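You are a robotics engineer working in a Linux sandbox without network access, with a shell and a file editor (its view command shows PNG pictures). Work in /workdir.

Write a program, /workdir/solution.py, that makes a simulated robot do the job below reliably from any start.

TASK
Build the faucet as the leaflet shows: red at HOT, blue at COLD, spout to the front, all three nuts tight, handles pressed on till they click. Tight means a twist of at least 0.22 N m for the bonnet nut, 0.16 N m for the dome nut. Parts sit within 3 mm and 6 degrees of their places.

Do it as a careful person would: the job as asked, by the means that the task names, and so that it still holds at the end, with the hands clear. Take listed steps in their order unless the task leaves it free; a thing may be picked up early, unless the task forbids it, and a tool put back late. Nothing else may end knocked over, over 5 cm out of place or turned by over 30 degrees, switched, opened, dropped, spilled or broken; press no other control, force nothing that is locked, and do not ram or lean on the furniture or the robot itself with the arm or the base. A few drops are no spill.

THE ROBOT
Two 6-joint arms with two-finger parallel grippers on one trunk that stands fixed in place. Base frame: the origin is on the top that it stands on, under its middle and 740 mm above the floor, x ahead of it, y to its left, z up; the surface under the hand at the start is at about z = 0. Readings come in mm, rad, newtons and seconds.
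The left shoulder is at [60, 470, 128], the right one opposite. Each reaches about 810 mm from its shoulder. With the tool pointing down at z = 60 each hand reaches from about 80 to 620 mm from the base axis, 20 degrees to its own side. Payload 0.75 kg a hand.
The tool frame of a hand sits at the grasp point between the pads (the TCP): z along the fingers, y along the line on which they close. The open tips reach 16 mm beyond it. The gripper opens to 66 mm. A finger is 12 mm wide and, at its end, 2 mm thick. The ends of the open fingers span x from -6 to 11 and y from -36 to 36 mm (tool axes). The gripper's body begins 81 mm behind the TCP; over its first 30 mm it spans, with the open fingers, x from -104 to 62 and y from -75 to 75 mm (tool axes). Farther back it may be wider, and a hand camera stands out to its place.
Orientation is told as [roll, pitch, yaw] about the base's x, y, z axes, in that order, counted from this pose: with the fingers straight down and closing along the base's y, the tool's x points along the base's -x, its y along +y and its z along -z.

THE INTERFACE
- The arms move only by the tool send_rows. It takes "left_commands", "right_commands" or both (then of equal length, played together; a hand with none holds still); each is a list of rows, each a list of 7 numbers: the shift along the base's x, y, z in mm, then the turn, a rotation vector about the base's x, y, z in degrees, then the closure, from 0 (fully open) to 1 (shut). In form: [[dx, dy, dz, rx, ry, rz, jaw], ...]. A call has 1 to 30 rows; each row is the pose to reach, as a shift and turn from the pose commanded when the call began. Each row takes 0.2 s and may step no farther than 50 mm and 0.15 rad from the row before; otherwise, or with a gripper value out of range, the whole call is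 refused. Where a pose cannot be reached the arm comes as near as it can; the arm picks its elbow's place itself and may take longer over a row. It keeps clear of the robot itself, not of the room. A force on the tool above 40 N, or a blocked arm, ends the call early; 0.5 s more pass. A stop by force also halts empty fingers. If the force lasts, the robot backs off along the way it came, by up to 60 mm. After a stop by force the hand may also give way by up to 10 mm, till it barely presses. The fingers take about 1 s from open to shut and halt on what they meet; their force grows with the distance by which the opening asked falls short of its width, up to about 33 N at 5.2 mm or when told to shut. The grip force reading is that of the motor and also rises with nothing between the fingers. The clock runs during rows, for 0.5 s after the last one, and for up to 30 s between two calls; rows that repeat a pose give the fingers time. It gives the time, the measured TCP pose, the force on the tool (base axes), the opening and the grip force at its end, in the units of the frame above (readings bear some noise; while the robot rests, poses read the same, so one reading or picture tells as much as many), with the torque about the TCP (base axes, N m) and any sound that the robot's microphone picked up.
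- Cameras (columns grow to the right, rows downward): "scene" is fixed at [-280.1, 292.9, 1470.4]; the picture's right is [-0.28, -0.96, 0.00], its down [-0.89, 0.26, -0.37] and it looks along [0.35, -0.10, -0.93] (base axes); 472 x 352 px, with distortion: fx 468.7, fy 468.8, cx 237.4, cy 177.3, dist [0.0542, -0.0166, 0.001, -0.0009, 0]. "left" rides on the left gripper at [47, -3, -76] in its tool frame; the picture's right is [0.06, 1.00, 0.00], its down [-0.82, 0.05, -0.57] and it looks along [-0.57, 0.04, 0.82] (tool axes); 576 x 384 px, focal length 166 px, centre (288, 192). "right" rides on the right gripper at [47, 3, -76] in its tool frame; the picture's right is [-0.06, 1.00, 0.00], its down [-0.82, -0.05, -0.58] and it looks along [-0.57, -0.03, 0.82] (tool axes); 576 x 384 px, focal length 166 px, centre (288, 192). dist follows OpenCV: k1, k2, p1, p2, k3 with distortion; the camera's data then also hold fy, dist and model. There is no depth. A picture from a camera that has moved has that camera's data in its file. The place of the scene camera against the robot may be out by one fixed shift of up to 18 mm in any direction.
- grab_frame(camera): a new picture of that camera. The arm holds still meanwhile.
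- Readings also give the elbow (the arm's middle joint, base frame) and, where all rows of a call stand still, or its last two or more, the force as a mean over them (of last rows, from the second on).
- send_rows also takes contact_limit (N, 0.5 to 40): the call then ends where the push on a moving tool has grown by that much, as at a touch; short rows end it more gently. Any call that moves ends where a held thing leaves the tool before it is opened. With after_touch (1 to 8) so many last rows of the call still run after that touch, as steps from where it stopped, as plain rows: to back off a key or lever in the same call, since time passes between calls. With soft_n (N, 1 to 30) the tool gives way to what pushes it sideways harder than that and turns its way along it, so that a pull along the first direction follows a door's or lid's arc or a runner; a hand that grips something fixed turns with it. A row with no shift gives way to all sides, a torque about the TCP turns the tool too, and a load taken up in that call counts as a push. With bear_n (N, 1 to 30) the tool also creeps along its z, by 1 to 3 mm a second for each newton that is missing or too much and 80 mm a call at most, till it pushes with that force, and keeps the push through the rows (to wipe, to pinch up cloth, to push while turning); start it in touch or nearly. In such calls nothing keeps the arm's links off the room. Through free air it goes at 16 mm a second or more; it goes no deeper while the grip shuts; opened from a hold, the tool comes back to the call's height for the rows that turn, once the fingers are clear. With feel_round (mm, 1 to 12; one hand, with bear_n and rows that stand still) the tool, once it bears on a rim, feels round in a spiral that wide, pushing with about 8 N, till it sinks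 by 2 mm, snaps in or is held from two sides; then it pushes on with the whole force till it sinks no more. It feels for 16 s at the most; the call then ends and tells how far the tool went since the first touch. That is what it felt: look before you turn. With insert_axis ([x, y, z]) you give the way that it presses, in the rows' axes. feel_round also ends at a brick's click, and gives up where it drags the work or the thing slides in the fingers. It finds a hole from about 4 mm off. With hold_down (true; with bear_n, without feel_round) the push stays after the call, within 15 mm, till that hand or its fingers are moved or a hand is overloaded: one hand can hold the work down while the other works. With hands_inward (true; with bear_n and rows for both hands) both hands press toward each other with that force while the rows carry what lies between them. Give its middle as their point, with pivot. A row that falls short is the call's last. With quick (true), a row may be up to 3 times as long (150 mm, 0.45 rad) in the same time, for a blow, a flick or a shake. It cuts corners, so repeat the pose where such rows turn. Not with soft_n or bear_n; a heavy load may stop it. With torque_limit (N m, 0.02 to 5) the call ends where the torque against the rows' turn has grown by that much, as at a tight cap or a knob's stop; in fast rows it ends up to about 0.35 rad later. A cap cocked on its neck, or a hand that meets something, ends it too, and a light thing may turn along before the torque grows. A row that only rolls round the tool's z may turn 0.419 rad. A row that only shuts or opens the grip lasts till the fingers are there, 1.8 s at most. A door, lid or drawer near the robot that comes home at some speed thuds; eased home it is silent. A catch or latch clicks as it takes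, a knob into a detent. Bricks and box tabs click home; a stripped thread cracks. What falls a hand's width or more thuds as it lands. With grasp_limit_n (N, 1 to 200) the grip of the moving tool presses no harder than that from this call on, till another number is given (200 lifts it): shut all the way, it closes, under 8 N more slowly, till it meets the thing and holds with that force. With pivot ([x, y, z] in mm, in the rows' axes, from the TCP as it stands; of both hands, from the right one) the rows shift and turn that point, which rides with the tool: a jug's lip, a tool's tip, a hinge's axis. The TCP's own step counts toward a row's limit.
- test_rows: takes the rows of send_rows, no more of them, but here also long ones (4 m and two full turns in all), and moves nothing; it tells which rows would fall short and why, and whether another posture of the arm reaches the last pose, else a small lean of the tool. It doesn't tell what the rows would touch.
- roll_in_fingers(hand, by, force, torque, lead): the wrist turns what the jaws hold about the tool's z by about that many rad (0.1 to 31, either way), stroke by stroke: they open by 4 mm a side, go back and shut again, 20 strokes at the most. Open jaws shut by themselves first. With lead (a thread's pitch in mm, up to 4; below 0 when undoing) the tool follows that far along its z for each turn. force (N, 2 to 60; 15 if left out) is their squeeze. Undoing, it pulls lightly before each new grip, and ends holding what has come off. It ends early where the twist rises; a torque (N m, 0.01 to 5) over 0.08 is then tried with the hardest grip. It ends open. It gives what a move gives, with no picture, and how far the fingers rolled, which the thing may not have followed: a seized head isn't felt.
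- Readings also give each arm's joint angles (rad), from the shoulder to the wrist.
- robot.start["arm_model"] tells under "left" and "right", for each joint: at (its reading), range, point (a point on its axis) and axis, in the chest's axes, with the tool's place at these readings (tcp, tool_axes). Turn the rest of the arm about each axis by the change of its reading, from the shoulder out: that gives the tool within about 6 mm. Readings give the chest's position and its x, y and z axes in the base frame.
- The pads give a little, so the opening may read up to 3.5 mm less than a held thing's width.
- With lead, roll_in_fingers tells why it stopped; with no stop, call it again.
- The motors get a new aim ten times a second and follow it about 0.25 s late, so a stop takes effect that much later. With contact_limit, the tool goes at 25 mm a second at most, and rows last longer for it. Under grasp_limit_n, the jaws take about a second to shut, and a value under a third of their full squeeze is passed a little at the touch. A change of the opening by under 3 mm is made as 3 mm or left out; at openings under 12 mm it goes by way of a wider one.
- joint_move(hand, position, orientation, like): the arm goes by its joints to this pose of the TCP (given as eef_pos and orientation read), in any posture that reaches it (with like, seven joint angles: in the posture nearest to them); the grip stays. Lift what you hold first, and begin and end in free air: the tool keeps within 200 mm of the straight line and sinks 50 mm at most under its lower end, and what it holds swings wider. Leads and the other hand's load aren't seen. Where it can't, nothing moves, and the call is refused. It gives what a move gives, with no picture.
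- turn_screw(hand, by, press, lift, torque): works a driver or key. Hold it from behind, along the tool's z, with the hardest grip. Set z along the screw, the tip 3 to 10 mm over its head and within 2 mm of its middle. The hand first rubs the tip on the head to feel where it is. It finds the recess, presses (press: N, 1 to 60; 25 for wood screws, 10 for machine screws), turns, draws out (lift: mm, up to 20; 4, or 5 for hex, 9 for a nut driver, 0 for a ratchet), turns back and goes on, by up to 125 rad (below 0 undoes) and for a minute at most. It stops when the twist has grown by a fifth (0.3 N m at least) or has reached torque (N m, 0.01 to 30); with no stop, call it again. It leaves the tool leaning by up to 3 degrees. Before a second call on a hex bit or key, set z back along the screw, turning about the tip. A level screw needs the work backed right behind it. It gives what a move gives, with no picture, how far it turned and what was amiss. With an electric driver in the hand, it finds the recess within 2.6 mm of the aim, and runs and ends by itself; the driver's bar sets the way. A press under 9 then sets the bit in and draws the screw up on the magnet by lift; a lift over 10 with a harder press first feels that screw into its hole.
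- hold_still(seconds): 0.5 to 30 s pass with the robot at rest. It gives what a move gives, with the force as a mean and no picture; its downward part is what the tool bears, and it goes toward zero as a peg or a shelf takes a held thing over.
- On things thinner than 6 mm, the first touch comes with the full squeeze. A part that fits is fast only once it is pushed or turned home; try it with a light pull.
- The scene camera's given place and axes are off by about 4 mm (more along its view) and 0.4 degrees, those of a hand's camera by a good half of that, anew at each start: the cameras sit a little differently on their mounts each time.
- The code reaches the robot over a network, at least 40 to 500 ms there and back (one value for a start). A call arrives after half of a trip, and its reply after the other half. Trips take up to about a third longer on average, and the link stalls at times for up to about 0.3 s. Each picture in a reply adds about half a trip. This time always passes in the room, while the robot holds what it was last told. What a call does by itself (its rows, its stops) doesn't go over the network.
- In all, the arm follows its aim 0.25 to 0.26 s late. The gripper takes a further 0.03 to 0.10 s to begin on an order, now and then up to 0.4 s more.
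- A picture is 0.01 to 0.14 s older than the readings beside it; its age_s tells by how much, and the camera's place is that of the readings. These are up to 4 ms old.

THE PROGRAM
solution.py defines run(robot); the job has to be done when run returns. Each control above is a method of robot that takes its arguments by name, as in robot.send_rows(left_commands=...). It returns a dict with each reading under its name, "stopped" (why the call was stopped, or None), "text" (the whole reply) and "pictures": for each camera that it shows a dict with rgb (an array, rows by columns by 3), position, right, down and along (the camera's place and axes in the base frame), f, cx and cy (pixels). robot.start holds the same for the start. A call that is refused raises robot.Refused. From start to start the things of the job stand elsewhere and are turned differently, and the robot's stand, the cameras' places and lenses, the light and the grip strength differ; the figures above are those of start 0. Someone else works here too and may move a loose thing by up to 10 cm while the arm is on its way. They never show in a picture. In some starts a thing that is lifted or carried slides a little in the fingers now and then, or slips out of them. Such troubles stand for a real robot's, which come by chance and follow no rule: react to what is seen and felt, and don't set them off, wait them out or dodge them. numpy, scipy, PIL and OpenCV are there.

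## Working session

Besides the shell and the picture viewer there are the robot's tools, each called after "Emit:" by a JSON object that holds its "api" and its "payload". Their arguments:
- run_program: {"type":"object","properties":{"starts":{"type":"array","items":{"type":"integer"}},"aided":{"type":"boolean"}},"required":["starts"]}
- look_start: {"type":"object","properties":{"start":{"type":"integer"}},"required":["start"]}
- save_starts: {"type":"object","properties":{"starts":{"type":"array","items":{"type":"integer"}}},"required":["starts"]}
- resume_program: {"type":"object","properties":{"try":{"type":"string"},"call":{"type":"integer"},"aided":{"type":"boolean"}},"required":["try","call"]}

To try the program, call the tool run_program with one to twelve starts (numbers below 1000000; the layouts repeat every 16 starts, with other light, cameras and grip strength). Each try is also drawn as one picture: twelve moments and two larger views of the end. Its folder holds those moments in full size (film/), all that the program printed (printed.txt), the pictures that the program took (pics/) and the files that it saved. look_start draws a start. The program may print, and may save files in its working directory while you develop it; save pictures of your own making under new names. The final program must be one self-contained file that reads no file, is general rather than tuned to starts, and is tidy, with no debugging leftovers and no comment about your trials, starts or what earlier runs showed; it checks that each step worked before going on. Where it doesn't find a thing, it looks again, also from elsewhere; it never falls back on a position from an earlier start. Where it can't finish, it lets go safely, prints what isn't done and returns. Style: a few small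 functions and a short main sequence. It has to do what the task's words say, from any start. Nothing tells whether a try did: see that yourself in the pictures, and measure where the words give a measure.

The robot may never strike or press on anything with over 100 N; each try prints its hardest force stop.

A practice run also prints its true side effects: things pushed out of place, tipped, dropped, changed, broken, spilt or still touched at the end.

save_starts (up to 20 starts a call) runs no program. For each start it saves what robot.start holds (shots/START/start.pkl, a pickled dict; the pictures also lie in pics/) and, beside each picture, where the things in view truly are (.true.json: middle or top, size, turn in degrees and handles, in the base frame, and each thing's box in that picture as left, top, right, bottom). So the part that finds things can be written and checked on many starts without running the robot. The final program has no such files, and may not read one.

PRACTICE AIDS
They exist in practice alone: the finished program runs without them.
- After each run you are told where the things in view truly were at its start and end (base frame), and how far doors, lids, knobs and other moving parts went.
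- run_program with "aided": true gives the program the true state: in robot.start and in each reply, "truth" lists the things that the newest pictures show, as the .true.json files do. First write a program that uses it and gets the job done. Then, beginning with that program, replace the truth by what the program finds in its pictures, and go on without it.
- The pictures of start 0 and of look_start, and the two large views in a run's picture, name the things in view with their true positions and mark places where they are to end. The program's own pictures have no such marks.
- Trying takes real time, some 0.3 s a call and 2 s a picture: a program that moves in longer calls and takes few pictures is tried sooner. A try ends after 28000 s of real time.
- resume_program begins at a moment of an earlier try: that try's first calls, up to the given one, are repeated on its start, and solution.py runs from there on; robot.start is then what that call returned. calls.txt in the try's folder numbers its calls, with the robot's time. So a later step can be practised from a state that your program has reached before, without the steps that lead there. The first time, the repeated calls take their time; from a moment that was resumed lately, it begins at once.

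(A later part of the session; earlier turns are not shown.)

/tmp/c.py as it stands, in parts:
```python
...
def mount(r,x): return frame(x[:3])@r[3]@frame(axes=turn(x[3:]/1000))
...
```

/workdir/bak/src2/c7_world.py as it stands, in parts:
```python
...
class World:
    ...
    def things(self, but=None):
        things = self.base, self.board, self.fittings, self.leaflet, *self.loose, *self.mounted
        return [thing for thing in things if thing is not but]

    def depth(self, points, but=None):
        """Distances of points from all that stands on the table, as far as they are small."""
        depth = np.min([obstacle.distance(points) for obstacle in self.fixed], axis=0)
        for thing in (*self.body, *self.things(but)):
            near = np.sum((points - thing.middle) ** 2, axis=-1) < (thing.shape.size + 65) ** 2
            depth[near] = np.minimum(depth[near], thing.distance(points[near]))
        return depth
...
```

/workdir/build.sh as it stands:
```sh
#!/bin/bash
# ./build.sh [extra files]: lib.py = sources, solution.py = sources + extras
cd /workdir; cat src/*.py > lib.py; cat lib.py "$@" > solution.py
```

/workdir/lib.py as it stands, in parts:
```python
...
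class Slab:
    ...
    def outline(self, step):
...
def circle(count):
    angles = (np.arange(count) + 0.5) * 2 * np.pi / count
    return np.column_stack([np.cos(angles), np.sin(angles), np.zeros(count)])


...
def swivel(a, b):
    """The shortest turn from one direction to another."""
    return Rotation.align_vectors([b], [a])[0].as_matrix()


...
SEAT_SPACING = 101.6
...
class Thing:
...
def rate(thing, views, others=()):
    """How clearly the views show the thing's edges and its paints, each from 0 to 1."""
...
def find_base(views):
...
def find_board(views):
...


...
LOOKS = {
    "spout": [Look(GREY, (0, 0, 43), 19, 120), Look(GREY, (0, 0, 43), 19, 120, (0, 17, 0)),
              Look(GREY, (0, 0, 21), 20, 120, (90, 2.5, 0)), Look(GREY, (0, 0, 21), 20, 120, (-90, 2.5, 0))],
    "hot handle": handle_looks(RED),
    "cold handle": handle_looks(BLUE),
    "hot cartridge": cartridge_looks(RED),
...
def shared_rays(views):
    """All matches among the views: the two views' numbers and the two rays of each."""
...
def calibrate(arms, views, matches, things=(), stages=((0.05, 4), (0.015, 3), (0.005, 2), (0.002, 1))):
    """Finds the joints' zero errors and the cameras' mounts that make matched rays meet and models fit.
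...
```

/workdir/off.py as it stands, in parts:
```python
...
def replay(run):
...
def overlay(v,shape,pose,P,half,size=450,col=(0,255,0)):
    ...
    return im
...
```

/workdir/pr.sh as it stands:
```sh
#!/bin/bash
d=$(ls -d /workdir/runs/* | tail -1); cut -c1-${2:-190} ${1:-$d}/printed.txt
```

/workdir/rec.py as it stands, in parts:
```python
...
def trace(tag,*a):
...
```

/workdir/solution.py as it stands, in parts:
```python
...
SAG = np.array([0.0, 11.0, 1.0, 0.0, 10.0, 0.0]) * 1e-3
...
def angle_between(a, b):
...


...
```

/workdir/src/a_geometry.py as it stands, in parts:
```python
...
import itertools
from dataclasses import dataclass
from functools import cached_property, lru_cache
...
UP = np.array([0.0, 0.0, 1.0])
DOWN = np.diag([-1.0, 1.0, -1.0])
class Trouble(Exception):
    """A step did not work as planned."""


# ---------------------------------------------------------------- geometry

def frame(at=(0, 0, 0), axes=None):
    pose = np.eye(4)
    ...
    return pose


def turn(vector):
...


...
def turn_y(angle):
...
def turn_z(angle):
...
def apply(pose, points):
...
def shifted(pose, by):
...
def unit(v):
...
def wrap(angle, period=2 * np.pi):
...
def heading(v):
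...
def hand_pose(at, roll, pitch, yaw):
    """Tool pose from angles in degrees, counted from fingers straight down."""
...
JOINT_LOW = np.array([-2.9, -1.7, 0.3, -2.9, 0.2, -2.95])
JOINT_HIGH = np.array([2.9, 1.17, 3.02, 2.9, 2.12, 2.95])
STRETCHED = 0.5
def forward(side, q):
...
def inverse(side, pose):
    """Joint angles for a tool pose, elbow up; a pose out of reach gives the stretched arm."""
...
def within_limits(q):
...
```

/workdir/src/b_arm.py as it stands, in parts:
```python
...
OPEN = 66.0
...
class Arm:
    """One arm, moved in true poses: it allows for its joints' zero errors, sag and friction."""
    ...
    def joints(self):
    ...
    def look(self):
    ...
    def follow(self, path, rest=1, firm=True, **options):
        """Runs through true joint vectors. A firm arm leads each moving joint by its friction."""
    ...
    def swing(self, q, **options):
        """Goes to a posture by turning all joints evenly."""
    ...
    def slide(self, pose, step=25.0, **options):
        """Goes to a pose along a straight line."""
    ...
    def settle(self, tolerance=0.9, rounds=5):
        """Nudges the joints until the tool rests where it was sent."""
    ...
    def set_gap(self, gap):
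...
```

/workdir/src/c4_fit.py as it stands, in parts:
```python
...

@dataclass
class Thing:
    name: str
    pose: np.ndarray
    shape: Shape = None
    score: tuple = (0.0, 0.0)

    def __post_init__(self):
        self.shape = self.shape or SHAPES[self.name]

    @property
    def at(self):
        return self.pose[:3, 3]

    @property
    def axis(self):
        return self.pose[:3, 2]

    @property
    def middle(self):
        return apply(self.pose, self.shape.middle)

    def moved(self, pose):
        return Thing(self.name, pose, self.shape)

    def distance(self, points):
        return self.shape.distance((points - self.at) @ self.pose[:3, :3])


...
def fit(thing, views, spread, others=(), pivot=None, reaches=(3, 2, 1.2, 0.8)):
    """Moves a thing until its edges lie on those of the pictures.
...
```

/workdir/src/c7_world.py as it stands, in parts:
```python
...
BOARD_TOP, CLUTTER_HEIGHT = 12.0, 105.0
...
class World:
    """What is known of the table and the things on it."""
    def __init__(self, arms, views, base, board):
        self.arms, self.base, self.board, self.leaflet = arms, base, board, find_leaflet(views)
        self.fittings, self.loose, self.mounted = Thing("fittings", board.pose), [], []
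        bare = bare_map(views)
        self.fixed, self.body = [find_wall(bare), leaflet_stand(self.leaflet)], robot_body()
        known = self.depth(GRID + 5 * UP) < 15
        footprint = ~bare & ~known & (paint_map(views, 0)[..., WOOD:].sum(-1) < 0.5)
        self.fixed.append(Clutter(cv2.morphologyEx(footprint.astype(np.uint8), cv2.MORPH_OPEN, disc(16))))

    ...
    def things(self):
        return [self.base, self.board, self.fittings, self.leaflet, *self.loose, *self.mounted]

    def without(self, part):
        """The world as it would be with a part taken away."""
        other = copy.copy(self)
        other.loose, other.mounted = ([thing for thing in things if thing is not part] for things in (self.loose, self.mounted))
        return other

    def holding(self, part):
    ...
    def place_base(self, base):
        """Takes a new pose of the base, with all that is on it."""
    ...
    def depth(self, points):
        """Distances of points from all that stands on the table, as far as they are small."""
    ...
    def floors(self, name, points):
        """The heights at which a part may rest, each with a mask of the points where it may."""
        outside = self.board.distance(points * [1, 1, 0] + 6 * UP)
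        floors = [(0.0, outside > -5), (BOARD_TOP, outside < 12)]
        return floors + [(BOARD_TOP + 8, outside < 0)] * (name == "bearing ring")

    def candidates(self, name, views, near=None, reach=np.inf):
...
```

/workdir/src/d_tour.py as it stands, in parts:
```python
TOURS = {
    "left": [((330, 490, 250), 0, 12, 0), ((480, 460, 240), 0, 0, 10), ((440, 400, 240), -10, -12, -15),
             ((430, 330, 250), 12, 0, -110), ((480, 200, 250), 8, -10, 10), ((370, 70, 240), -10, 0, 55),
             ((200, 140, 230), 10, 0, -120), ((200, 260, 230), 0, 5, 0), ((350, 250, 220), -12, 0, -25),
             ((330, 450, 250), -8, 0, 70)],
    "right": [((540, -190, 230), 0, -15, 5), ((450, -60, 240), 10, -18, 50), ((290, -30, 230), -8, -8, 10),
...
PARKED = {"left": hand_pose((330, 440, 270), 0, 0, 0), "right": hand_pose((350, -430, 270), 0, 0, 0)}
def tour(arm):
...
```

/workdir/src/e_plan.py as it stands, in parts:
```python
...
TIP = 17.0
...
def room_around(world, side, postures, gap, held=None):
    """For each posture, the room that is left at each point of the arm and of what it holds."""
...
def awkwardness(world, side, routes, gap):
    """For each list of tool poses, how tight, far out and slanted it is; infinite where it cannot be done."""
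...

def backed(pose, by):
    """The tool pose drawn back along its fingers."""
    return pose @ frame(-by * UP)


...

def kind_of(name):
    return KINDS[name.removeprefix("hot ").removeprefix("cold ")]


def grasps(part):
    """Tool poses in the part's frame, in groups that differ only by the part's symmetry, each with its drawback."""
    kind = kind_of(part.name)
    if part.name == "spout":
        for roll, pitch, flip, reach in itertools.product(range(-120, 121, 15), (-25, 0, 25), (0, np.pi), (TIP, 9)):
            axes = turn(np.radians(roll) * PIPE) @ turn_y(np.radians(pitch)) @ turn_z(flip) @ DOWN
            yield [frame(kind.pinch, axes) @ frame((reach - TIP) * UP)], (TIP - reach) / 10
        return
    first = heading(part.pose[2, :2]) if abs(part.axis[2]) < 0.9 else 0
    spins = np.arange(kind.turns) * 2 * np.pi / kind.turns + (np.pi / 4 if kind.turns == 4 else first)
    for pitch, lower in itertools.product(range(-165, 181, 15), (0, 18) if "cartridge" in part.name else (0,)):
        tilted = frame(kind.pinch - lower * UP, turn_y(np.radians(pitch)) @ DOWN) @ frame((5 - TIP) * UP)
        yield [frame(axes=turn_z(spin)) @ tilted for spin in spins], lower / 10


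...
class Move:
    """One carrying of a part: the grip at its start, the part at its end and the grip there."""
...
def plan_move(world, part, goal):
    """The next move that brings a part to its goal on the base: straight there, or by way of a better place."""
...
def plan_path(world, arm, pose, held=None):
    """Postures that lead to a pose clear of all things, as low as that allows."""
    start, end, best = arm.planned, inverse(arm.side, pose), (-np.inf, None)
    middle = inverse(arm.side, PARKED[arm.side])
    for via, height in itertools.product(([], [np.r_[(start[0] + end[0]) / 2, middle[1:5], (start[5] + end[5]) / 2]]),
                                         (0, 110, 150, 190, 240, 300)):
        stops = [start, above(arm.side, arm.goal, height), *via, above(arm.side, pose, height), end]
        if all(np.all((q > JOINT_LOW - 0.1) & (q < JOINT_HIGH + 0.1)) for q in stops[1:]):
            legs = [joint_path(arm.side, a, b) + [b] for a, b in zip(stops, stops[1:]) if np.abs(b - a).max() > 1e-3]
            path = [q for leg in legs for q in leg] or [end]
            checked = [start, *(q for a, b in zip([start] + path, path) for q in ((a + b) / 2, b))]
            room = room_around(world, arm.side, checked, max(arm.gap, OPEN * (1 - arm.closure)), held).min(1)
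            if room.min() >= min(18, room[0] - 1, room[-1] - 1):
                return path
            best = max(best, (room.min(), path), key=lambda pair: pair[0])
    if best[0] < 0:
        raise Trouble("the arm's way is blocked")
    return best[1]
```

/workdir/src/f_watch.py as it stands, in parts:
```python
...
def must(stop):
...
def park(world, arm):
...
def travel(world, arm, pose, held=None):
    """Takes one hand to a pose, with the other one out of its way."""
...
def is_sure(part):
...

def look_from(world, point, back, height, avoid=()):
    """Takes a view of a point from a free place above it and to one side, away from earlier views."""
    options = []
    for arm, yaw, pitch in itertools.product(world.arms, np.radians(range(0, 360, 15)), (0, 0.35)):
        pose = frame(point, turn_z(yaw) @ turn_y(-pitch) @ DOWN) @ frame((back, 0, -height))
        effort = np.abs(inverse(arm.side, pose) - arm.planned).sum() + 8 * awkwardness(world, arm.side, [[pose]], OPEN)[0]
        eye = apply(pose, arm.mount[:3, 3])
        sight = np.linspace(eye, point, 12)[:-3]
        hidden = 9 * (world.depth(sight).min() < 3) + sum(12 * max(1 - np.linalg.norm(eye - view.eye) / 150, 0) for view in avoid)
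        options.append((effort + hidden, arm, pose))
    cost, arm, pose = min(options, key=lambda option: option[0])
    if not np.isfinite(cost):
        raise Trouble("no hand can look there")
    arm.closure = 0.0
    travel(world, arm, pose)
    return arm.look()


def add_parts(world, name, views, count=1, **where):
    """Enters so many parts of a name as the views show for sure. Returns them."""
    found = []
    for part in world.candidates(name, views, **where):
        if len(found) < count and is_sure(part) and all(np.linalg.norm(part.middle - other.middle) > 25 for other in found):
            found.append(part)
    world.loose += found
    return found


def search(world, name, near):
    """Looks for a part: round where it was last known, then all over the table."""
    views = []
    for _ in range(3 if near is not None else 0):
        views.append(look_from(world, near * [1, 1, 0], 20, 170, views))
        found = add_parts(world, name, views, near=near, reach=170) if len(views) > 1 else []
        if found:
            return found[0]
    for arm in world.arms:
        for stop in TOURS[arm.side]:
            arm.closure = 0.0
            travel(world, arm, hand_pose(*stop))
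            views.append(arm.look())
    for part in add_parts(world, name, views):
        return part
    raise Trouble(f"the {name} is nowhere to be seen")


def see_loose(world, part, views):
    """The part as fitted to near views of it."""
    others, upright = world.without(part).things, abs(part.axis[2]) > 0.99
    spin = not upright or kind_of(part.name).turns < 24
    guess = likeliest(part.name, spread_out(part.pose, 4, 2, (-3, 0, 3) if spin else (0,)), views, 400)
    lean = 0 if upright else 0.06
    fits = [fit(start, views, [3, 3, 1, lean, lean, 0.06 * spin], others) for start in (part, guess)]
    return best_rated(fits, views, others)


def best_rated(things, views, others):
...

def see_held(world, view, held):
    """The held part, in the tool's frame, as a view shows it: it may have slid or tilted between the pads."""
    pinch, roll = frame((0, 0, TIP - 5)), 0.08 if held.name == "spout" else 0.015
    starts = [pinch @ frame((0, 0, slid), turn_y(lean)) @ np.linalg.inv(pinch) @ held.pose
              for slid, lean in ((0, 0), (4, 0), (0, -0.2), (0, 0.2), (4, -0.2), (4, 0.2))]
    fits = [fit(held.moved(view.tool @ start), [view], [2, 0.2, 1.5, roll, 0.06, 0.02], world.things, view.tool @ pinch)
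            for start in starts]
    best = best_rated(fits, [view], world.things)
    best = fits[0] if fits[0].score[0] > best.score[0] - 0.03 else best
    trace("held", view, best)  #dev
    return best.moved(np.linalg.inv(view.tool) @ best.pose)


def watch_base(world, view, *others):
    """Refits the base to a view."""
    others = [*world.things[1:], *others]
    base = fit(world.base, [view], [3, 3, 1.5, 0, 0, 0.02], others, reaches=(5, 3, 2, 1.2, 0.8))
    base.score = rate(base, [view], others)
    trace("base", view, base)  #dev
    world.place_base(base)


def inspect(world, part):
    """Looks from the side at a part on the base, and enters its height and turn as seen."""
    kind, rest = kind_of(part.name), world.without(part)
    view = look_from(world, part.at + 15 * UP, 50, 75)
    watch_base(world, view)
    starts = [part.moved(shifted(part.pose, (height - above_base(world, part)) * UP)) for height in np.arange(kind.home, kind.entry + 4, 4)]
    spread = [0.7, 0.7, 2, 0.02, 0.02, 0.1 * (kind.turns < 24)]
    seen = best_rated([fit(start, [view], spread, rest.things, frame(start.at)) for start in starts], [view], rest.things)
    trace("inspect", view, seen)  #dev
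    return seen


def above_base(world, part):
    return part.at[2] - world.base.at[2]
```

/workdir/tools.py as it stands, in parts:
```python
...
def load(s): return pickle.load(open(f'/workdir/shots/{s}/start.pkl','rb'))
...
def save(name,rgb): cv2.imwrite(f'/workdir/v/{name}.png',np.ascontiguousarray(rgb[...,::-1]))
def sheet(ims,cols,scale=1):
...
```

```bash
cd /workdir && ./pr.sh "" 150 | grep -E "wind:" | awk '{printf "%s %s %s; ", $1,$(NF-4),$(NF-2)}'; echo; ./pr.sh "" 150 | grep "base: base" | awk '{for(i=1;i<=NF;i++) if($i=="score") printf "%s ",$(i+1)}'; echo
cat > /tmp/ih.py <<'E'
from off import *
D,arms,views=replay('017_start5')
V={v.call:v for v in views}
ims=[]
for n in D['notes']:
    if n[1]=='fit' and n[2]=='held' and n[3] in (845,853,871,917,243,460,682,426):
        v=V[n[3]]; th=Thing(n[4],n[5]); ims.append(overlay(v,th.shape,th.pose,th.middle,42,330))
save('ih',sheet(ims,4))
E
./py /tmp/ih.py
```

```text
#206 0.06 -0.83; #207 0.21 -0.83; #208 0.24 -0.82; #209 0.27 -0.82; #210 0.34 -0.80; #275 -0.04 -1.60; #276 0.02 -1.59; #277 0.03 -1.58; #278 0.03 -1.56; #279 0.05 -1.54; #280 0.07 -1.53; #281 0.03 -1.51; #282 0.05 -1.50; #298 -0.01 -1.84; #299 0.06 -1.83; #300 0.03 -1.82; #301 0.00 -1.80; #302 0.02 -1.79; #303 0.03 -1.77; #304 0.02 -1.76; #305 0.04 -1.74; #339 -0.01 -1.78; #340 0.03 -1.77; #341 0.00 -1.76; #342 0.03 -1.74; #343 0.02 -1.72; #344 0.01 -1.71; #345 -0.04 -1.70; #346 0.03 -1.68; #348 0.08 -0.83; #349 0.24 -0.83; #350 0.26 -0.83; #351 0.25 -0.81; #352 0.33 -0.80; #353 0.34 -0.79; #795 0.16 0.82; #796 0.23 0.84; #797 0.22 0.85; #798 0.23 0.86; #799 0.25 0.88; #800 0.25 0.89; #801 0.30 0.90; 
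0.72/0.80 0.70/0.81 0.70/0.76 0.75/0.75 0.76/0.81 0.75/0.85 0.69/0.78 0.66/0.79 0.69/0.80 0.67/0.77 0.70/0.74 0.74/0.83 0.76/0.81 0.74/0.82 0.76/0.82 0.74/0.84 0.72/0.77 0.67/0.82 0.68/0.83 0.65/0.83 0.78/0.81 0.66/0.84 0.64/0.84 0.63/0.83 0.65/0.84 0.75/0.81 0.68/0.81 0.67/0.87 0.72/0.80 0.71/0.79 0.66/0.85 0.75/0.86 0.69/0.79 0.67/0.82 0.73/0.83 0.71/0.84 0.79/0.88 0.68/0.56 0.75/0.63 0.75/0.61 0.72/0.49 0.72/0.67 0.59/0.35 0.62/0.42 0.71/0.50 0.67/0.44 0.75/0.66 0.73/0.44 0.71/0.77 0.73/0.90 0.72/0.82 0.69/0.87 0.74/0.87 0.80/0.82 0.80/0.84 0.77/0.84 0.80/0.85 0.79/0.83 0.79/0.84 0.79/0.86 0.79/0.86 0.72/0.77 0.74/0.75 0.74/0.76 0.73/0.77 0.73/0.80 0.72/0.82 0.76/0.85 0.70/0.85 0.71/0.82 0.70/0.82 0.69/0.85 0.72/0.85 
```

View /workdir/v/ih.png

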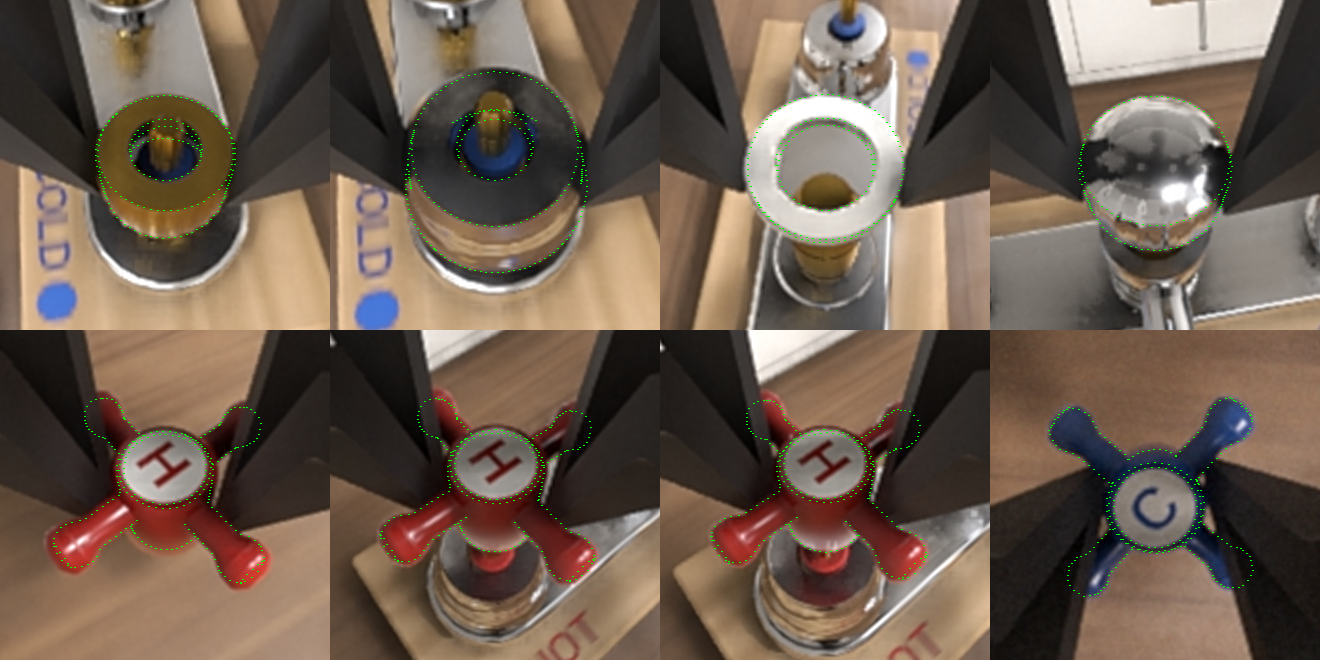

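```bash
cd /workdir && cp -r src bak/src3 && python - <<'E'
def sub(p,*pairs):
    p='/workdir/src/'+p; s=open(p).read()
    for a,b in zip(pairs[::2],pairs[1::2]):
        assert a in s,(p,a); s=s.replace(a,b)
    open(p,'w').write(s)
sub('c4_fit.py','@dataclass\nclass Thing','@dataclass(eq=False)\nclass Thing')
sub('c7_world.py','''        return [self.base, self.board, self.fittings, self.leaflet, *self.loose, *self.mounted]

    def without(self, part):
        """The world as it would be with a part taken away."""
        other = copy.copy(self)
        other.loose, other.mounted = ([thing for thing in things if thing is not part] for things in (self.loose, self.mounted))
        return other
''','''        things = self.base, self.board, self.fittings, self.leaflet, *self.loose, *self.mounted
        return [thing for thing in things if thing not in self.absent]

    def without(self, *things):
        """The world as it would be with some things taken away."""
        other = copy.copy(self)
        other.absent = [*self.absent, *things]
        return other
''','''self.loose, self.mounted = Thing("fittings", board.pose), [], []
''','''self.loose, self.mounted = Thing("fittings", board.pose), [], []
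        self.absent, self.last_seen = [], {}
''','''        floors = [(0.0, outside > -5), (BOARD_TOP, outside < 12)]
''','''        floors = [(0.0, outside > -5), (BOARD_TOP, outside < 12)]
        floors += [(top, self.base.distance(points * [1, 1, 0] + (top - 10) * UP) < 0) for top in (40.0, 60.0) if name != "spout"]
''')
s=open('/workdir/src/e_plan.py').read()
a=s.index('@dataclass\nclass Kind'); b=s.index('def kind_of')
s=s[:a]+'''@dataclass
class Kind:
    """How a kind of part is recognised, gripped and put on."""
    least_score: float  # what its edges and paints must reach in a picture
    pinch: tuple        # the point of it that goes between the pads
    width: float        # its width there
    held_gap: float     # what the opening reads with it held
    clear: float        # its foot's height on the base: free of all that stands up,
    entry: float        # where the close fit begins,
    caught: float       # where it can no longer fall off,
    home: float         # and in its place
    top: tuple          # the height of its top and the opening with which the fingertips press there
    turns: int = 24     # in how many turns about its axis it is right
    torque: float = 0.0


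KINDS = {
    "cartridge": Kind(0.17, (0, 0, 27), 16, 14.4, 75, 75, 67, 60, (49, 0)),
    "bonnet nut": Kind(0.5, (0, 0, 9), 34, 32.4, 109, 85, 74, 66, (16, 22), torque=0.32),
    "bell cover": Kind(0.5, (0, 0, 13), 46, 43, 109, 74, 65, 60, (28, 25)),
    "bearing ring": Kind(0.55, (0, 0, 2), 39, 37.3, 126, 115, 80, 66, (4, 29)),
    "spout": Kind(0.4, (72, 0, 34), 16, 14.2, 126, 115, 101, 70, (43, 28), 1),
    "dome nut": Kind(0.5, (0, 0, 8.5), 39, 37.3, 126, 126, 124, 113.5, (22, 0), torque=0.26),
    "handle": Kind(0.42, (0, 0, 11), 32, 27, 109, 109, 100, 92, (26, 5), 4),
}


'''+s[b:]
open('/workdir/src/e_plan.py','w').write(s)
sub('e_plan.py','''def backed(pose, by):''','''def easiest(world, routes, gap, drawbacks=0):
    """The arm and the route, of those given, that need the least effort."""
    options = [(cost + 0.12 * np.abs(inverse(arm.side, route[0]) - arm.planned).sum(), arm, route) for arm in world.arms
               for cost, route in zip(awkwardness(world, arm.side, routes, gap) + drawbacks, routes)]
    cost, arm, route = min(options, key=lambda option: option[0])
    if cost == np.inf:
        raise Trouble("no hand can get there")
    return arm, route


def upright_tools(at):
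    return [frame(at, turn_z(yaw) @ DOWN) for yaw in np.radians(range(0, 360, 15))]


def backed(pose, by):''',
'(0, 18) if','(0, 19) if',
'''            if room.min() >= min(18, room[0] - 1, room[-1] - 1):
                return path
            best = max(best, (room.min(), path), key=lambda pair: pair[0])
    if best[0] < 0:
''','''            places = np.array([forward(arm.side, q)[:3, 3] for q in checked])
            wanted = np.min([room[k] - 1 + 0.2 * np.linalg.norm(places - places[k], axis=1) for k in (0, -1)], axis=0)
            spare = (room - np.minimum(wanted, 18)).min()
            if spare >= 0:
                return path
            if room.min() >= min(0, room[0] - 1, room[-1] - 1):
                best = max(best, (spare, path), key=lambda pair: pair[0])
    if best[1] is None:
''')
s=open('/workdir/src/f_watch.py').read()
a=s.index('def look_from'); b=s.index('def add_parts')
s=s[:a]+'''def look_from(world, point, back, height, earlier=()):
    """Takes a view of a point from a free place above it and to one side, away from earlier views."""
    poses = [tool @ frame(axes=turn_y(pitch)) @ frame((back, 0, -height)) for tool in upright_tools(point) for pitch in (0, -0.35)]
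    eyes = [apply(pose, world.arms[0].mount[:3, 3]) for pose in poses]
    hidden = np.array([world.depth(np.linspace(eye, point, 12)[:-4]).min() < 3 for eye in eyes])
    known = np.array([sum(max(1 - np.linalg.norm(eye - view.eye) / 150, 0) for view in earlier) for eye in eyes])
    arm, (pose,) = easiest(world, [[pose] for pose in poses], OPEN, hidden + 2 * known)
    arm.closure = 0.0
    travel(world, arm, pose)
    return arm.look()


'''+s[b:]
a=s.index('def search'); b=s.index('def see_loose')
s=s[:a]+'''def search(world, name):
    """Looks for a part: round where it was last known, then all over the table."""
    views, near = [], world.last_seen.get(name)
    for _ in range(0 if near is None else 3):
        views.append(look_from(world, near * [1, 1, 0], 20, 170, views))
        found = add_parts(world, name, views, near=near, reach=170) if len(views) > 1 else []
        if found:
            return found[0]
    for arm in world.arms:
        arm.closure = 0.0
        for stop in TOURS[arm.side]:
            travel(world, arm, hand_pose(*stop))
            views.append(arm.look())
        found = add_parts(world, name, views)
        if found:
            return found[0]
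    raise Lost(f"the {name} is nowhere to be seen")


'''+s[b:]
s=s.replace("others, upright = world.without(part).things, abs","others, upright = world.things, abs")
a=s.index('def see_held'); 
s=s[:a]+'''def see_held(world, view, held):
    """The held part, in the tool's frame, as a view shows it. It counts as tilted between the pads only if that is plain."""
    pinch, roll = frame((0, 0, TIP - 5)), 0.08 if held.name == "spout" else 0.003

    def best_fit(starts, lean):
        poses = [view.tool @ pinch @ frame((x, 0, z), turn_y(angle)) @ np.linalg.inv(pinch) @ held.pose for x, z, angle in starts]
        spread = [1.5, 0.2, 1.5, roll, lean, 0.02]
        return best_rated([fit(held.moved(pose), [view], spread, world.things, view.tool @ pinch) for pose in poses], [view], world.things)

    straight = best_fit([(0, 0, 0), (0, 0, 4), (3, 0 * 1, 0)[:1] + (0, 0)][:1] + [(0, 4, 0)], 0.03 if held.name == "spout" else 0.004)
    tilted = best_fit(itertools.product((0,), (0, 4), (-0.3, -0.1, 0.1, 0.3)), 0.06)
    best = tilted if tilted.score[0] > straight.score[0] + 0.035 else straight
    trace("held", view, best)  #dev
    return best.moved(np.linalg.inv(view.tool) @ best.pose)


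def watch_base(world, view, *others):
    """Refits the base to a view."""
    others = [*world.without(world.base).things, *others]
    base = fit(world.base, [view], [3, 3, 1.5, 0, 0, 0.02], others, reaches=(5, 3, 2, 1.2, 0.8))
    base.score = rate(base, [view], others)
    trace("base", view, base)  #dev
    world.place_base(base)


def inspect(world, part):
    """Looks from the side at a part's place on the base. Returns the part as seen there."""
    kind, others = kind_of(part.name), world.without(part).things
    view = look_from(world, part.at + 15 * UP, 50, 75)
    watch_base(world, view)
    starts = [shifted(part.pose, lift * UP) for lift in np.arange(0, kind.entry - kind.home + 4, 4)]
    spread = [0.7, 0.7, 2, 0.02, 0.02, 0.1 * (kind.turns < 24)]
    seen = best_rated([fit(part.moved(start), [view], spread, others, frame(start[:3, 3])) for start in starts], [view], others)
    trace("inspect", view, seen)  #dev
    return seen


'''
s=s.replace('[(0, 0, 0), (0, 0, 4), (3, 0 * 1, 0)[:1] + (0, 0)][:1] + [(0, 4, 0)]','[(0, 0, 0), (0, 4, 0)]')
open('/workdir/src/f_watch.py','w').write(s)
sub('a_geometry.py','''    """A step did not work as planned."""
''','''    """A step did not work as planned."""


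class Lost(Exception):
    """The job cannot go on."""
''')
E
cat > src/g_hands.py <<'E'
# ------------------------------------------------------- picking and placing

def reach_for(world, part, take):
    """Brings the open hand down round a part, looking on the way. Returns the part as seen."""
    arm, grasp, rest = take.arm, np.linalg.inv(part.pose) @ take.tool, world.without(part)
    arm.closure = 1 - take.opening / OPEN
    travel(world, arm, backed(take.tool, 50))
    world.loose.remove(part)
    world.last_seen[part.name] = part.middle
    for back in (22, 7):
        view = arm.look()
        part = see_loose(rest, part, [view])
        trace("loose", view, part)  #dev
        if not is_sure(part):
            must(arm.slide(backed(arm.goal, 25)))
            raise Trouble("it is no longer where it was")
        must(arm.slide(backed(part.pose @ grasp, back), step=10))
    arm.settle(1.2, 3)
    must(arm.slide(part.pose @ grasp, step=3))
    if arm.lag < -2.5:
        arm.settle(1, 1)
    return part


def holds(arm, name):
    return abs(arm.gap - kind_of(name).held_gap) < 4.5


def check_hold(arm, name):
    if not holds(arm, name):
        raise Trouble("the fingers do not hold it")


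def pick_up(world, arm, part):
    """Grips and lifts a part. Returns it in the tool's frame."""
    must(arm.set_gap(0))
    trace("shut", arm)  #dev
    check_hold(arm, part.name)
    held = np.linalg.inv(arm.pose) @ part.pose
    held = part.moved(shifted(held, [0, -apply(held, kind_of(part.name).pinch)[1], 0]))
    must(arm.slide(shifted(arm.goal, 50 * UP), step=8))
    check_hold(arm, part.name)
    return see_held(world, arm.look(), held)


def tool_for(held, move, lift=0.0):
    """The tool pose, near the planned one, that brings a held part to a height over its goal."""
    goal, planned, turns = move.goal, move.put.tool[:3, :3], kind_of(held.name).turns
    axes = swivel(planned @ held.axis, goal.axis) @ planned
    if turns < 24:
        spin = heading(goal.pose[:3, :3].T @ axes @ held.pose[:3, 0])
        axes = turn(-wrap(spin, 2 * np.pi / turns) * goal.axis) @ axes
    return frame(goal.at + lift * UP - axes @ held.at, axes)


def let_go(arm, opening):
    """Eases off, opens the fingers and draws them back."""
    arm.follow([arm.joints], firm=False)
    arm.set_gap(opening)
    must(arm.slide(backed(arm.goal, 50), step=12))


def set_down(world, move, held):
    """Puts a held part on the table."""
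    arm = move.put.arm
    travel(world, arm, tool_for(held, move, 40), held)
    held = see_held(world, arm.look(), held)
    must(arm.slide(tool_for(held, move, 9), step=12))
    arm.settle(2, 2)
    for lift in (4, 1, -2):
        must(arm.slide(tool_for(held, move, lift), step=1.5))
        if arm.pose[2, 3] < tool_for(held, move, 0.5)[2, 3]:
            break
    trace("set down", arm)  #dev
    world.loose.append(held.moved(shifted(move.goal.pose, (apply(arm.pose, held.at) - move.goal.at) * [1, 1, 0])))
    let_go(arm, move.put.opening)


def check_carry(world, move, held):
    """Looks how the part sits in the fingers and where the base is. Returns the part and its offset from its goal."""
    view, place = move.put.arm.look(), np.linalg.inv(world.base.pose) @ move.goal.pose
    check_hold(move.put.arm, held.name)
    watch_base(world, view, held.moved(view.tool @ held.pose))
    held, move.goal.pose = see_held(world, view, held), world.base.pose @ place
    trace("offset", apply(view.tool, held.at) - move.goal.at)  #dev
    return held, apply(view.tool, held.at) - move.goal.at


def line_up(world, move, held):
    """Brings a held part from above its place to rest just over the close fit, by sight."""
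    arm, kind = move.put.arm, kind_of(held.name)
    held, _ = check_carry(world, move, held)
    if kind.clear > kind.entry:
        must(arm.slide(tool_for(held, move, kind.clear + 6 - kind.home)))
        arm.settle(2, 2)
    for _ in range(3):
        must(arm.slide(tool_for(held, move, kind.entry + 4 - kind.home), step=6))
        arm.settle(0.7, 4)
        held, offset = check_carry(world, move, held)
        if np.hypot(*offset[:2]) < 1:
            break
    return held


def rock(arm):
    """Circles the tool, wider and wider, until what it holds sinks in. Returns whether it did."""
    centre = arm.goal
    for radius in (1.5, 2.5, 3.5):
        must(arm.follow([inverse(arm.side, shifted(centre, radius * out)) for out in (*circle(8), np.zeros(3))]))
        trace("rock", arm)  #dev
        if arm.lag < 2.5:
            return True
    return False


def lower(world, move, held):
    """Lowers a held part over its place for as long as it goes and the hand has room."""
    arm, kind = move.put.arm, kind_of(held.name)
    lifts = [*np.arange(kind.entry - kind.home, max(kind.entry - kind.home - 10, 0), -3.0)]
    lowest = kind.caught - kind.home - 8 if held.name == "spout" else 0
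    for lift in (*lifts, *np.linspace(lifts[-1], lowest, int((lifts[-1] - lowest) / 6) + 2)[1:]):
        pose = tool_for(held, move, lift)
        if kind.home + lift < kind.caught - 4 and room_around(world, arm.side, [inverse(arm.side, pose)], arm.gap).min() < -1:
            break
        must(arm.slide(pose, step=2))
        trace("lower", arm)  #dev
        if arm.lag > 3.5 and (kind.home + lift + arm.lag < kind.caught + 0.5 or not rock(arm)):
            break


def put_on(world, move, held):
    """Puts a held part on the base, and lets go once it is caught there."""
    arm, kind = move.put.arm, kind_of(held.name)
    travel(world, arm, tool_for(held, move, kind.clear + 16 - kind.home), held)
    for _ in range(4):
        held = line_up(world, move, held)
        lower(world, move, held)
        held, offset = check_carry(world, move, held)
        if kind.home + offset[2] < kind.caught + 1.5 and np.hypot(*offset[:2]) < (8 if held.name == "spout" else 3):
            world.mounted.append(move.goal)
            return let_go(arm, move.put.opening)
        must(arm.slide(shifted(arm.goal, (kind.clear + 14 - kind.home - offset[2] + arm.lag) * UP), step=5))
    raise Trouble("it does not go on")


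def carry(world, part, move, final):
    """Picks a part up and puts it at the move's goal. After a mishap the hand is left empty."""
    arm, held = move.take.arm, None
    part = reach_for(world, part, move.take)
    try:
        held = pick_up(world, arm, part)
        (put_on if final else set_down)(world, move, held)
    except Trouble:
        world.last_seen[part.name] = arm.pose[:3, 3]
        if held and holds(arm, part.name) and arm.closure == 1:
            arm.slide(shifted(arm.goal, 30 * UP), step=6)
            set_down(world, Move(move.take, part, move.take), see_held(world, arm.look(), held))
        else:
            let_go(arm, max(move.take.opening, arm.gap + 8))
        raise


def bring(world, goal):
    """Makes one move of a part toward its goal on the base, finding the part first if need be."""
    parts = [part for part in world.loose if part.name == goal.name]
    part = max(parts, key=lambda part: part.at[1]) if parts else search(world, goal.name)
    move = plan_move(world, part, goal)
    trace("move", goal.name, move)  #dev
    carry(world, part, move, move.goal is goal)


# ------------------------------------------- screwing, pressing and shifting

PITCH = 1.5


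def free_rolls(world, arm, pose, gap):
    """The widest range through which the hand can roll at an upright tool pose."""
    q, rolls = inverse(arm.side, pose), np.linspace(-2.85, 2.85, 39)
    free = room_around(world, arm.side, [np.r_[q[:5], roll] for roll in rolls], gap).min(1) > 0
    free &= within_limits(np.r_[q[:5], 0]) and q[2] > STRETCHED
    runs = [[roll for roll, _ in run] for ok, run in itertools.groupby(zip(rolls, free), key=lambda pair: pair[1]) if ok]
    widest = max(runs, key=len, default=[0.0])
    return widest[0], widest[-1]


def wind_up(arm, torque):
    """Turns on in small steps for as long as the twist builds up. Returns whether it reached the torque."""
    for count in range(12):
        arm.roll(min(arm.planned[5] + 0.018, 3.03), firm=False, rest=2)
        trace("wind", arm)  #dev
        if arm.twist > torque or (count >= 2 and arm.twist < 0.13):
            break
    return arm.twist > torque


def stroke(arm, brisk, end, torque):
    """Turns what the fingers hold, slowly from one wrist angle on, up to another. Returns whether it got tight."""
    for angle, step in ((min(brisk, end), 0.13), (end, 0.05)):
        while arm.planned[5] < angle - 0.01:
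            if (arm.roll(angle, step, firm=False, torque_limit=0.15) or arm.twist > 0.15) and wind_up(arm, torque):
                return True
    return False


def tighten(world, nut, lift):
    """Screws a nut down from a height over its place, stroke by stroke. Returns whether it took its torque."""
    kind, turned, needed = kind_of(nut.name), 0.0, lift / PITCH * 2 * np.pi
    opening = kind.width + 12

    def grip_pose():
        return frame(nut.at + (TIP + 3.5 + max((needed - turned) * PITCH / (2 * np.pi) - 2, 1)) * UP, DOWN)

    arm = max(world.arms, key=lambda arm: np.ptp(free_rolls(world, arm, grip_pose(), opening)))
    start, end = free_rolls(world, arm, grip_pose(), opening)
    if end - start < 0.5:
        raise Trouble("there is no room to turn it")
    arm.closure = 1 - opening / OPEN
    travel(world, arm, backed(forward(arm.side, np.r_[inverse(arm.side, grip_pose())[:5], start]), 40))
    tight = False
    while not tight and turned < needed + 15:
        must(arm.roll(start))
        watch_base(world, arm.look())
        must(arm.slide(forward(arm.side, np.r_[inverse(arm.side, grip_pose())[:5], start]), step=8))
        arm.settle(1.1, 3)
        must(arm.set_gap(0))
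        trace("stroke grip", arm)  #dev
        if not holds(arm, nut.name):
            break
        tight = stroke(arm, start + needed - turned - 5, end, kind.torque)
        turned += arm.joints[5] - start
        trace("stroke", arm, turned)  #dev
        arm.follow([arm.joints], firm=False)
        arm.set_gap(opening)
    let_go(arm, opening)
    return tight


def press(world, part, lift, depth):
    """Presses a part down with the fingertips until it clicks or the arm lags by the depth. Returns whether it clicked."""
    top, gap = kind_of(part.name).top
    tools = [tool @ frame((-2.5, 0, 0)) for tool in upright_tools(part.at + (top + TIP) * UP)]
    arm, (high, near, home) = easiest(world.without(part), [[backed(tool, by) for by in (lift + 25, lift + 6, 4)] for tool in tools], gap)
    arm.closure = 1 - gap / OPEN
    travel(world, arm, high)
    must(arm.slide(near))
    arm.settle(1, 3)
    clicked = stop = False
    while not (clicked or stop) and arm.lag < depth and arm.pose[2, 3] > home[2, 3] - 12:
        stop = arm.slide(shifted(arm.goal, -3 * UP), step=1.5)
        trace("press", arm)  #dev
        clicked = any(sound in arm.reply["text"] for sound in ("click", "snap"))
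    must(arm.slide(high, step=8))
    return clicked


def drag(world, tools, opening, change):
    """Grips a thing by the easiest of some tool poses and moves it over its support. Returns how far the hand came."""
    arm, (tool, high, _) = easiest(world, [[tool, backed(tool, 60), backed(change @ tool, 60)] for tool in tools], opening)
    arm.closure = 1 - opening / OPEN
    travel(world, arm, high)
    must(arm.slide(tool, step=10))
    arm.settle(1.2, 3)
    must(arm.set_gap(0))
    start = arm.pose
    arm.slide(change @ start, step=2)
    trace("drag", arm)  #dev
    shift = (arm.pose - start)[:3, 3] * [1, 1, 0]
    let_go(arm, opening)
    return shift


E
cat > src/h_job.py <<'E'
# ------------------------------------------------------------------ the job

def survey(arms):
    """Looks over the table with both hands, calibrates them on what they see, and finds the things."""
    arms[1].swing(inverse("right", PARKED["right"]))
    views = tour(arms[0]) + tour(arms[1])
    matches = shared_rays(views)
    calibrate(arms, views, matches)
    large = [thing.moved(shifted(thing.pose, -thing.at[2] * UP)) for thing in (find_base(views), find_board(views))]
    world = World(arms, views, *calibrate(arms, views, matches, large, ((0.003, 4), (0.002, 2), (0.002, 1))))
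    for name in LOOKS:
        add_parts(world, name, views, sum(step[0] == name for step in STEPS))
    trace("survey", world)  #dev
    return world


def place_of(world, name, x):
    """A part as it is to sit on the base, facing the front."""
    return Thing(name, world.base.pose @ frame((x, 0, kind_of(name).home), turn_z(-np.pi / 2)))


def make_room(world):
    """Slides the base a little by its post if the spout would otherwise touch something."""
    for _ in range(2):
        spout, rest = place_of(world, "spout", 0), world.without(world.base, *world.mounted)
        pipe, block = apply(spout.pose, spout.shape.points[::5]), apply(world.base.pose, world.base.shape.solids[0].outline(8)[0])
        if rest.depth(pipe).min() > 6:
            return
        shift = max((far * out for far in (10, 18, 26, 34) for out in circle(24)), key=lambda shift: min(
            rest.depth(pipe + shift).min(), 18) + min(rest.depth(block - 12 * UP + shift).min(), 6) - 0.1 * np.linalg.norm(shift))
        tools = upright_tools(apply(world.base.pose, (0, 0, 72 + TIP)))
        moved = drag(world, [tool for tool in tools if abs(tool[:3, 1] @ unit(shift)) > 0.8], 50, frame(shift))
        world.place_base(world.base.moved(shifted(world.base.pose, moved)))
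        for _ in range(2):
            watch_base(world, look_from(world, world.base.at + 60 * UP, 40, 130))


def face_front(world):
    """Swivels the spout to the front if it has been turned aside."""
    spout = next(part for part in world.mounted if part.name == "spout")
    for _ in range(4):
        seen = inspect(world, spout)
        aside = heading(spout.pose[:3, :3].T @ seen.pose[:3, 0])
        if abs(aside) < np.radians(2.5):
            return
        tools = [seen.pose @ frame((110, 0, 50 + TIP - 6), turn_z(flip) @ DOWN) for flip in (0, np.pi)]
        drag(world.without(spout), tools, 44, spout.pose @ frame(axes=turn_z(-aside)) @ np.linalg.inv(spout.pose))
    raise Trouble("the spout does not face the front")


def seat(world, part):
    """Screws or presses a part home and sees that it is."""
    kind = kind_of(part.name)
    fast = not kind.torque and kind.turns == 24
    for _ in range(4):
        seen = inspect(world, part)
        lift = seen.at[2] - part.at[2]
        if not is_sure(seen):
            world.mounted.remove(part)
            world.last_seen[part.name] = part.at
            raise Trouble("it is not on its place")
        if fast and lift < 2.8:
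            return
        if kind.torque:
            fast = tighten(world, part, lift)
        elif "handle" in part.name:
            fast = press(world, part, lift, 30) or fast
        else:
            fast = press(world, part, lift, 7) or True
    raise Trouble("it does not go home")


def install(world, name, x):
    """Does one step of the leaflet, and tries again after a mishap."""
    part, mishaps = None, 0
    while mishaps < 7:
        try:
            for _ in range(4):
                if part not in world.mounted:
                    part = place_of(world, name, x)
                    bring(world, part)
            if part not in world.mounted:
                raise Trouble("it cannot be brought to the base")
            return seat(world, part)
        except Trouble as trouble:
            print(f"Mishap with the {name}: {trouble}")
            mishaps += 1
    raise Lost(f"the {name} could not be fitted")


STEPS = [("hot cartridge", -SEAT_SPACING), ("cold cartridge", SEAT_SPACING), ("bonnet nut", -SEAT_SPACING), ("bonnet nut", SEAT_SPACING),
         ("bell cover", -SEAT_SPACING), ("bell cover", SEAT_SPACING), ("bearing ring", 0), ("spout", 0), ("dome nut", 0),
         ("hot handle", -SEAT_SPACING), ("cold handle", SEAT_SPACING)]


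def run(robot):
    arms = [Arm(robot, "left"), Arm(robot, "right")]
    world = survey(arms)
    try:
        for name, x in STEPS:
            if name == "bearing ring":
                make_room(world)
            install(world, name, x)
        face_front(world)
        print("The faucet is built.")
    except (Trouble, Lost) as trouble:
        print(f"Not done: {trouble}")
    for arm in arms:
        park(world, arm)
E
./build.sh rec.py && python -c "import solution" && (./py mkworld.py 0 1 2 3 4 5 6 7 & ./py mkworld.py 8 9 10 11 12 13 14 15; wait) && (./py plantest.py 0 2 4 6 > /tmp/p1 2>&1 & ./py plantest.py 9 14 15 >/tmp/p2 2>&1; wait); cat /tmp/p1 /tmp/p2
```

```text
0 hc l4|cc l4|bn l5|bn l5|bc l4|bc l4|br l4|s l13/26,26>413,67 l16/34,50|dn r11/30,30>240,0 l5|hh r9/15,15|ch l9/15,15 40s
2 hc l4|cc l4|bn l6|bn l6|bc l4|bc l4|br l5|s l8/21,14|dn r10/15,15>240,0 l5|hh r6>240,0 l6|ch l9/15,15 19s
4 hc l4|cc l13/15,2>166,243 l17/43,60|bn l6|bn l6|bc l4|bc l4|br l4|s l4|dn r7>140,80 l5|hh r6>140,80 l6|ch r8/15,15 66s
6 hc l4|cc l4|bn l5|bn l5|bc l4|bc l4|br l4|s l4|dn r8/15,15>240,0 l5|hh r6>240,0 l6|ch l8/15,15 18s
9 hc l4|cc l8/15,2>199,276 l18/47,60|bn l5|bn l5|bc l4|bc l4|br l4|s l4|dn r11/30,30>240,0 l5|hh r6>160,0 l6|ch l9/15,15 60s
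14 hc l4|cc l7/15,15>137,165 l12/30,45|bn l7/15,15|bn l7/15,15|bc l4|bc l4|br l4|s l4|dn r8/15,15>160,0 l5|hh r8/15,15|ch l9/15,15 69s
15 hc l4|cc l4|bn l5|bn l5|bc l4|bc l4|br l4|s l8/5,5>439,0 l18/35,54|dn r7/15,15|hh r8/15,15|ch r6 29s
```

```bash
cd /workdir && cat > sub.py <<'E'
def sub(p,*pairs):
    p='/workdir/src/'+p; s=open(p).read()
    for a,b in zip(pairs[::2],pairs[1::2]):
        assert s.count(a)==1,(p,s.count(a),a); s=s.replace(a,b)
    open(p,'w').write(s)
def cut(p,start,end,new):
    p='/workdir/src/'+p; s=open(p).read(); a=s.index(start); b=s.index(end,a+1) if end else len(s)
    open(p,'w').write(s[:a]+new+s[b:])
E
./py - <<'E'
from sub import *
sub('g_hands.py','''        else:
            let_go(arm, max(move.take.opening, arm.gap + 8))
        raise
''','''        else:
            if final and np.hypot(*(arm.pose - move.put.tool)[:2, 3]) < 30:
                world.mounted.append(move.goal)
            let_go(arm, max(move.take.opening, arm.gap + 8))
        raise
''','''    parts = [part for part in world.loose if part.name == goal.name]
    part = max(parts, key=lambda part: part.at[1]) if parts else search(world, goal.name)
''','''    while sum(thing.name == goal.name for thing in world.things) < COUNTS[goal.name]:
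        search(world, goal.name)
    part = max((part for part in world.loose if part.name == goal.name), key=lambda part: part.at[1])
''')
sub('f_watch.py','''        found = add_parts(world, name, views, near=near, reach=170) if len(views) > 1 else []
        if found:
            return found[0]
''','''        if len(views) > 1 and add_parts(world, name, views, near=near, reach=170):
            return
''','''        found = add_parts(world, name, views)
        if found:
            return found[0]
''','''        if add_parts(world, name, views):
            return
''')
sub('h_job.py','sum(step[0] == name for step in STEPS)','COUNTS[name]','''("cold handle", SEAT_SPACING)]
''','''("cold handle", SEAT_SPACING)]
COUNTS = Counter(name for name, _ in STEPS)
''')
sub('a_geometry.py','from dataclasses','from collections import Counter\nfrom dataclasses')
E
./build.sh rec.py; cat > mock.py <<'E'
"""ideal robot without vision: smoke test of the motion code"""
import sys,pickle,numpy as np,time,solution as S
from solution import *
from tools import load
class Mock:
    class Refused(Exception): pass
    def __init__(s,n):
        s.start=load(n); s.r={k:v for k,v in s.start.items() if k!='pictures'}; s.t=0; s.calls=0; s.pics=0; s.name=None; s.turn=0
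        s.cmd={a:hand_pose(s.r[a+'_eef_pos'],0,0,0) for a in('left','right')}; s.minroom=(99,)
    def send_rows(s,left_commands=None,right_commands=None,torque_limit=None):
        a='left' if left_commands else 'right'; rows=left_commands or right_commands; assert 1<=len(rows)<=30
        p0=prev=s.cmd[a]; stop=None
        for r in rows:
            p=frame(p0[:3,3]+r[:3],turn(np.radians(r[3:6]))@p0[:3,:3])
            assert np.linalg.norm((p-prev)[:3,3])<=50 and angle_between(p,prev)<=.15 and 0<=r[6]<=1
            q=inverse(a,p); assert np.all(q>JOINT_LOW-.11) and np.all(q<JOINT_HIGH+.11),q
            if torque_limit: s.turn+=angle_between(p,prev)
            prev=p
            if torque_limit and s.turn>19: stop='torque'; break
        s.cmd[a]=p; m=forward(a,inverse(a,p)+SAG)
        s.r[a+'_eef_pos']=m[:3,3]; s.r[a+'_orientation']=Rotation.from_matrix(m[:3,:3]@DOWN).as_euler('xyz')
        s.r[a+'_finger_gap']=66*(1-r[6]) if r[6]<1 or not s.name else kind_of(s.name).held_gap
        if r[6]<1 and s.turn>19: s.turn=0
        s.r[a+'_ft_torque']=[0,0,.4*(s.turn>19)]
        s.t+=len(rows)*.2+.7; s.calls+=1
        return dict(s.r,stopped=stop,text='left snap')
    def grab_frame(s,camera):
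        m=hand_pose(s.r[camera+'_eef_pos'],*np.degrees(s.r[camera+'_orientation']))@s.mount[camera]; s.pics+=1
        return dict(pictures={camera:dict(s.start['pictures'][camera],position=m[:3,3],right=m[:3,0],down=m[:3,1],along=m[:3,2])})
def good(t): t=t.moved(t.pose.copy()); t.score=(1,1); return t
def survey_(arms):
    W=pickle.load(open(f'/workdir/cal/world{n}.pkl','rb')); W.arms=arms; M.mount={a.side:a.mount for a in arms}
    for a in arms: a.swing(inverse(a.side,PARKED[a.side]))
    return W
def inspect_(w,p):
    look_from(w,p.at+15*UP,50,75); t=good(p); c=seen[id(p)]=seen.get(id(p),0)+1
    if c==1: t.pose[2,3]+=5*(kind_of(p.name).torque>0 or p.name=='spout')
    if c==3 and p.name=='spout': t.pose=t.pose@frame(axes=turn_z(.2))
    return t
def sl(w,p,v): M.name=p.name; return good(p)
S.survey=survey_; S.see_loose=sl; S.see_held=lambda w,v,h:h; S.watch_base=lambda *a:0; S.inspect=inspect_
S.trace=lambda tag,*a:print(tag,end=' ') if tag=='drag' else None
for n in map(int,sys.argv[1:]):
    M=Mock(n); seen={}; t0=time.time(); S.run(M); print(n,'sim %.0f calls %d pics %d cpu %.0f'%(M.t,M.calls,M.pics,time.time()-t0),flush=True)
E
(./py mock.py 5 6 0 2 > /tmp/p1 2>&1 & ./py mock.py 9 15 7 >/tmp/p2 2>&1; wait); cat /tmp/p1 /tmp/p2
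```

```text
drag The faucet is built.
5 sim 994 calls 485 pics 107 cpu 27
drag drag The faucet is built.
6 sim 1059 calls 515 pics 113 cpu 30
drag The faucet is built.
0 sim 1043 calls 512 pics 118 cpu 57
drag The faucet is built.
2 sim 1000 calls 490 pics 113 cpu 23
drag The faucet is built.
9 sim 1001 calls 518 pics 115 cpu 65
drag The faucet is built.
15 sim 993 calls 475 pics 105 cpu 34
drag The faucet is built.
7 sim 999 calls 493 pics 107 cpu 24
```

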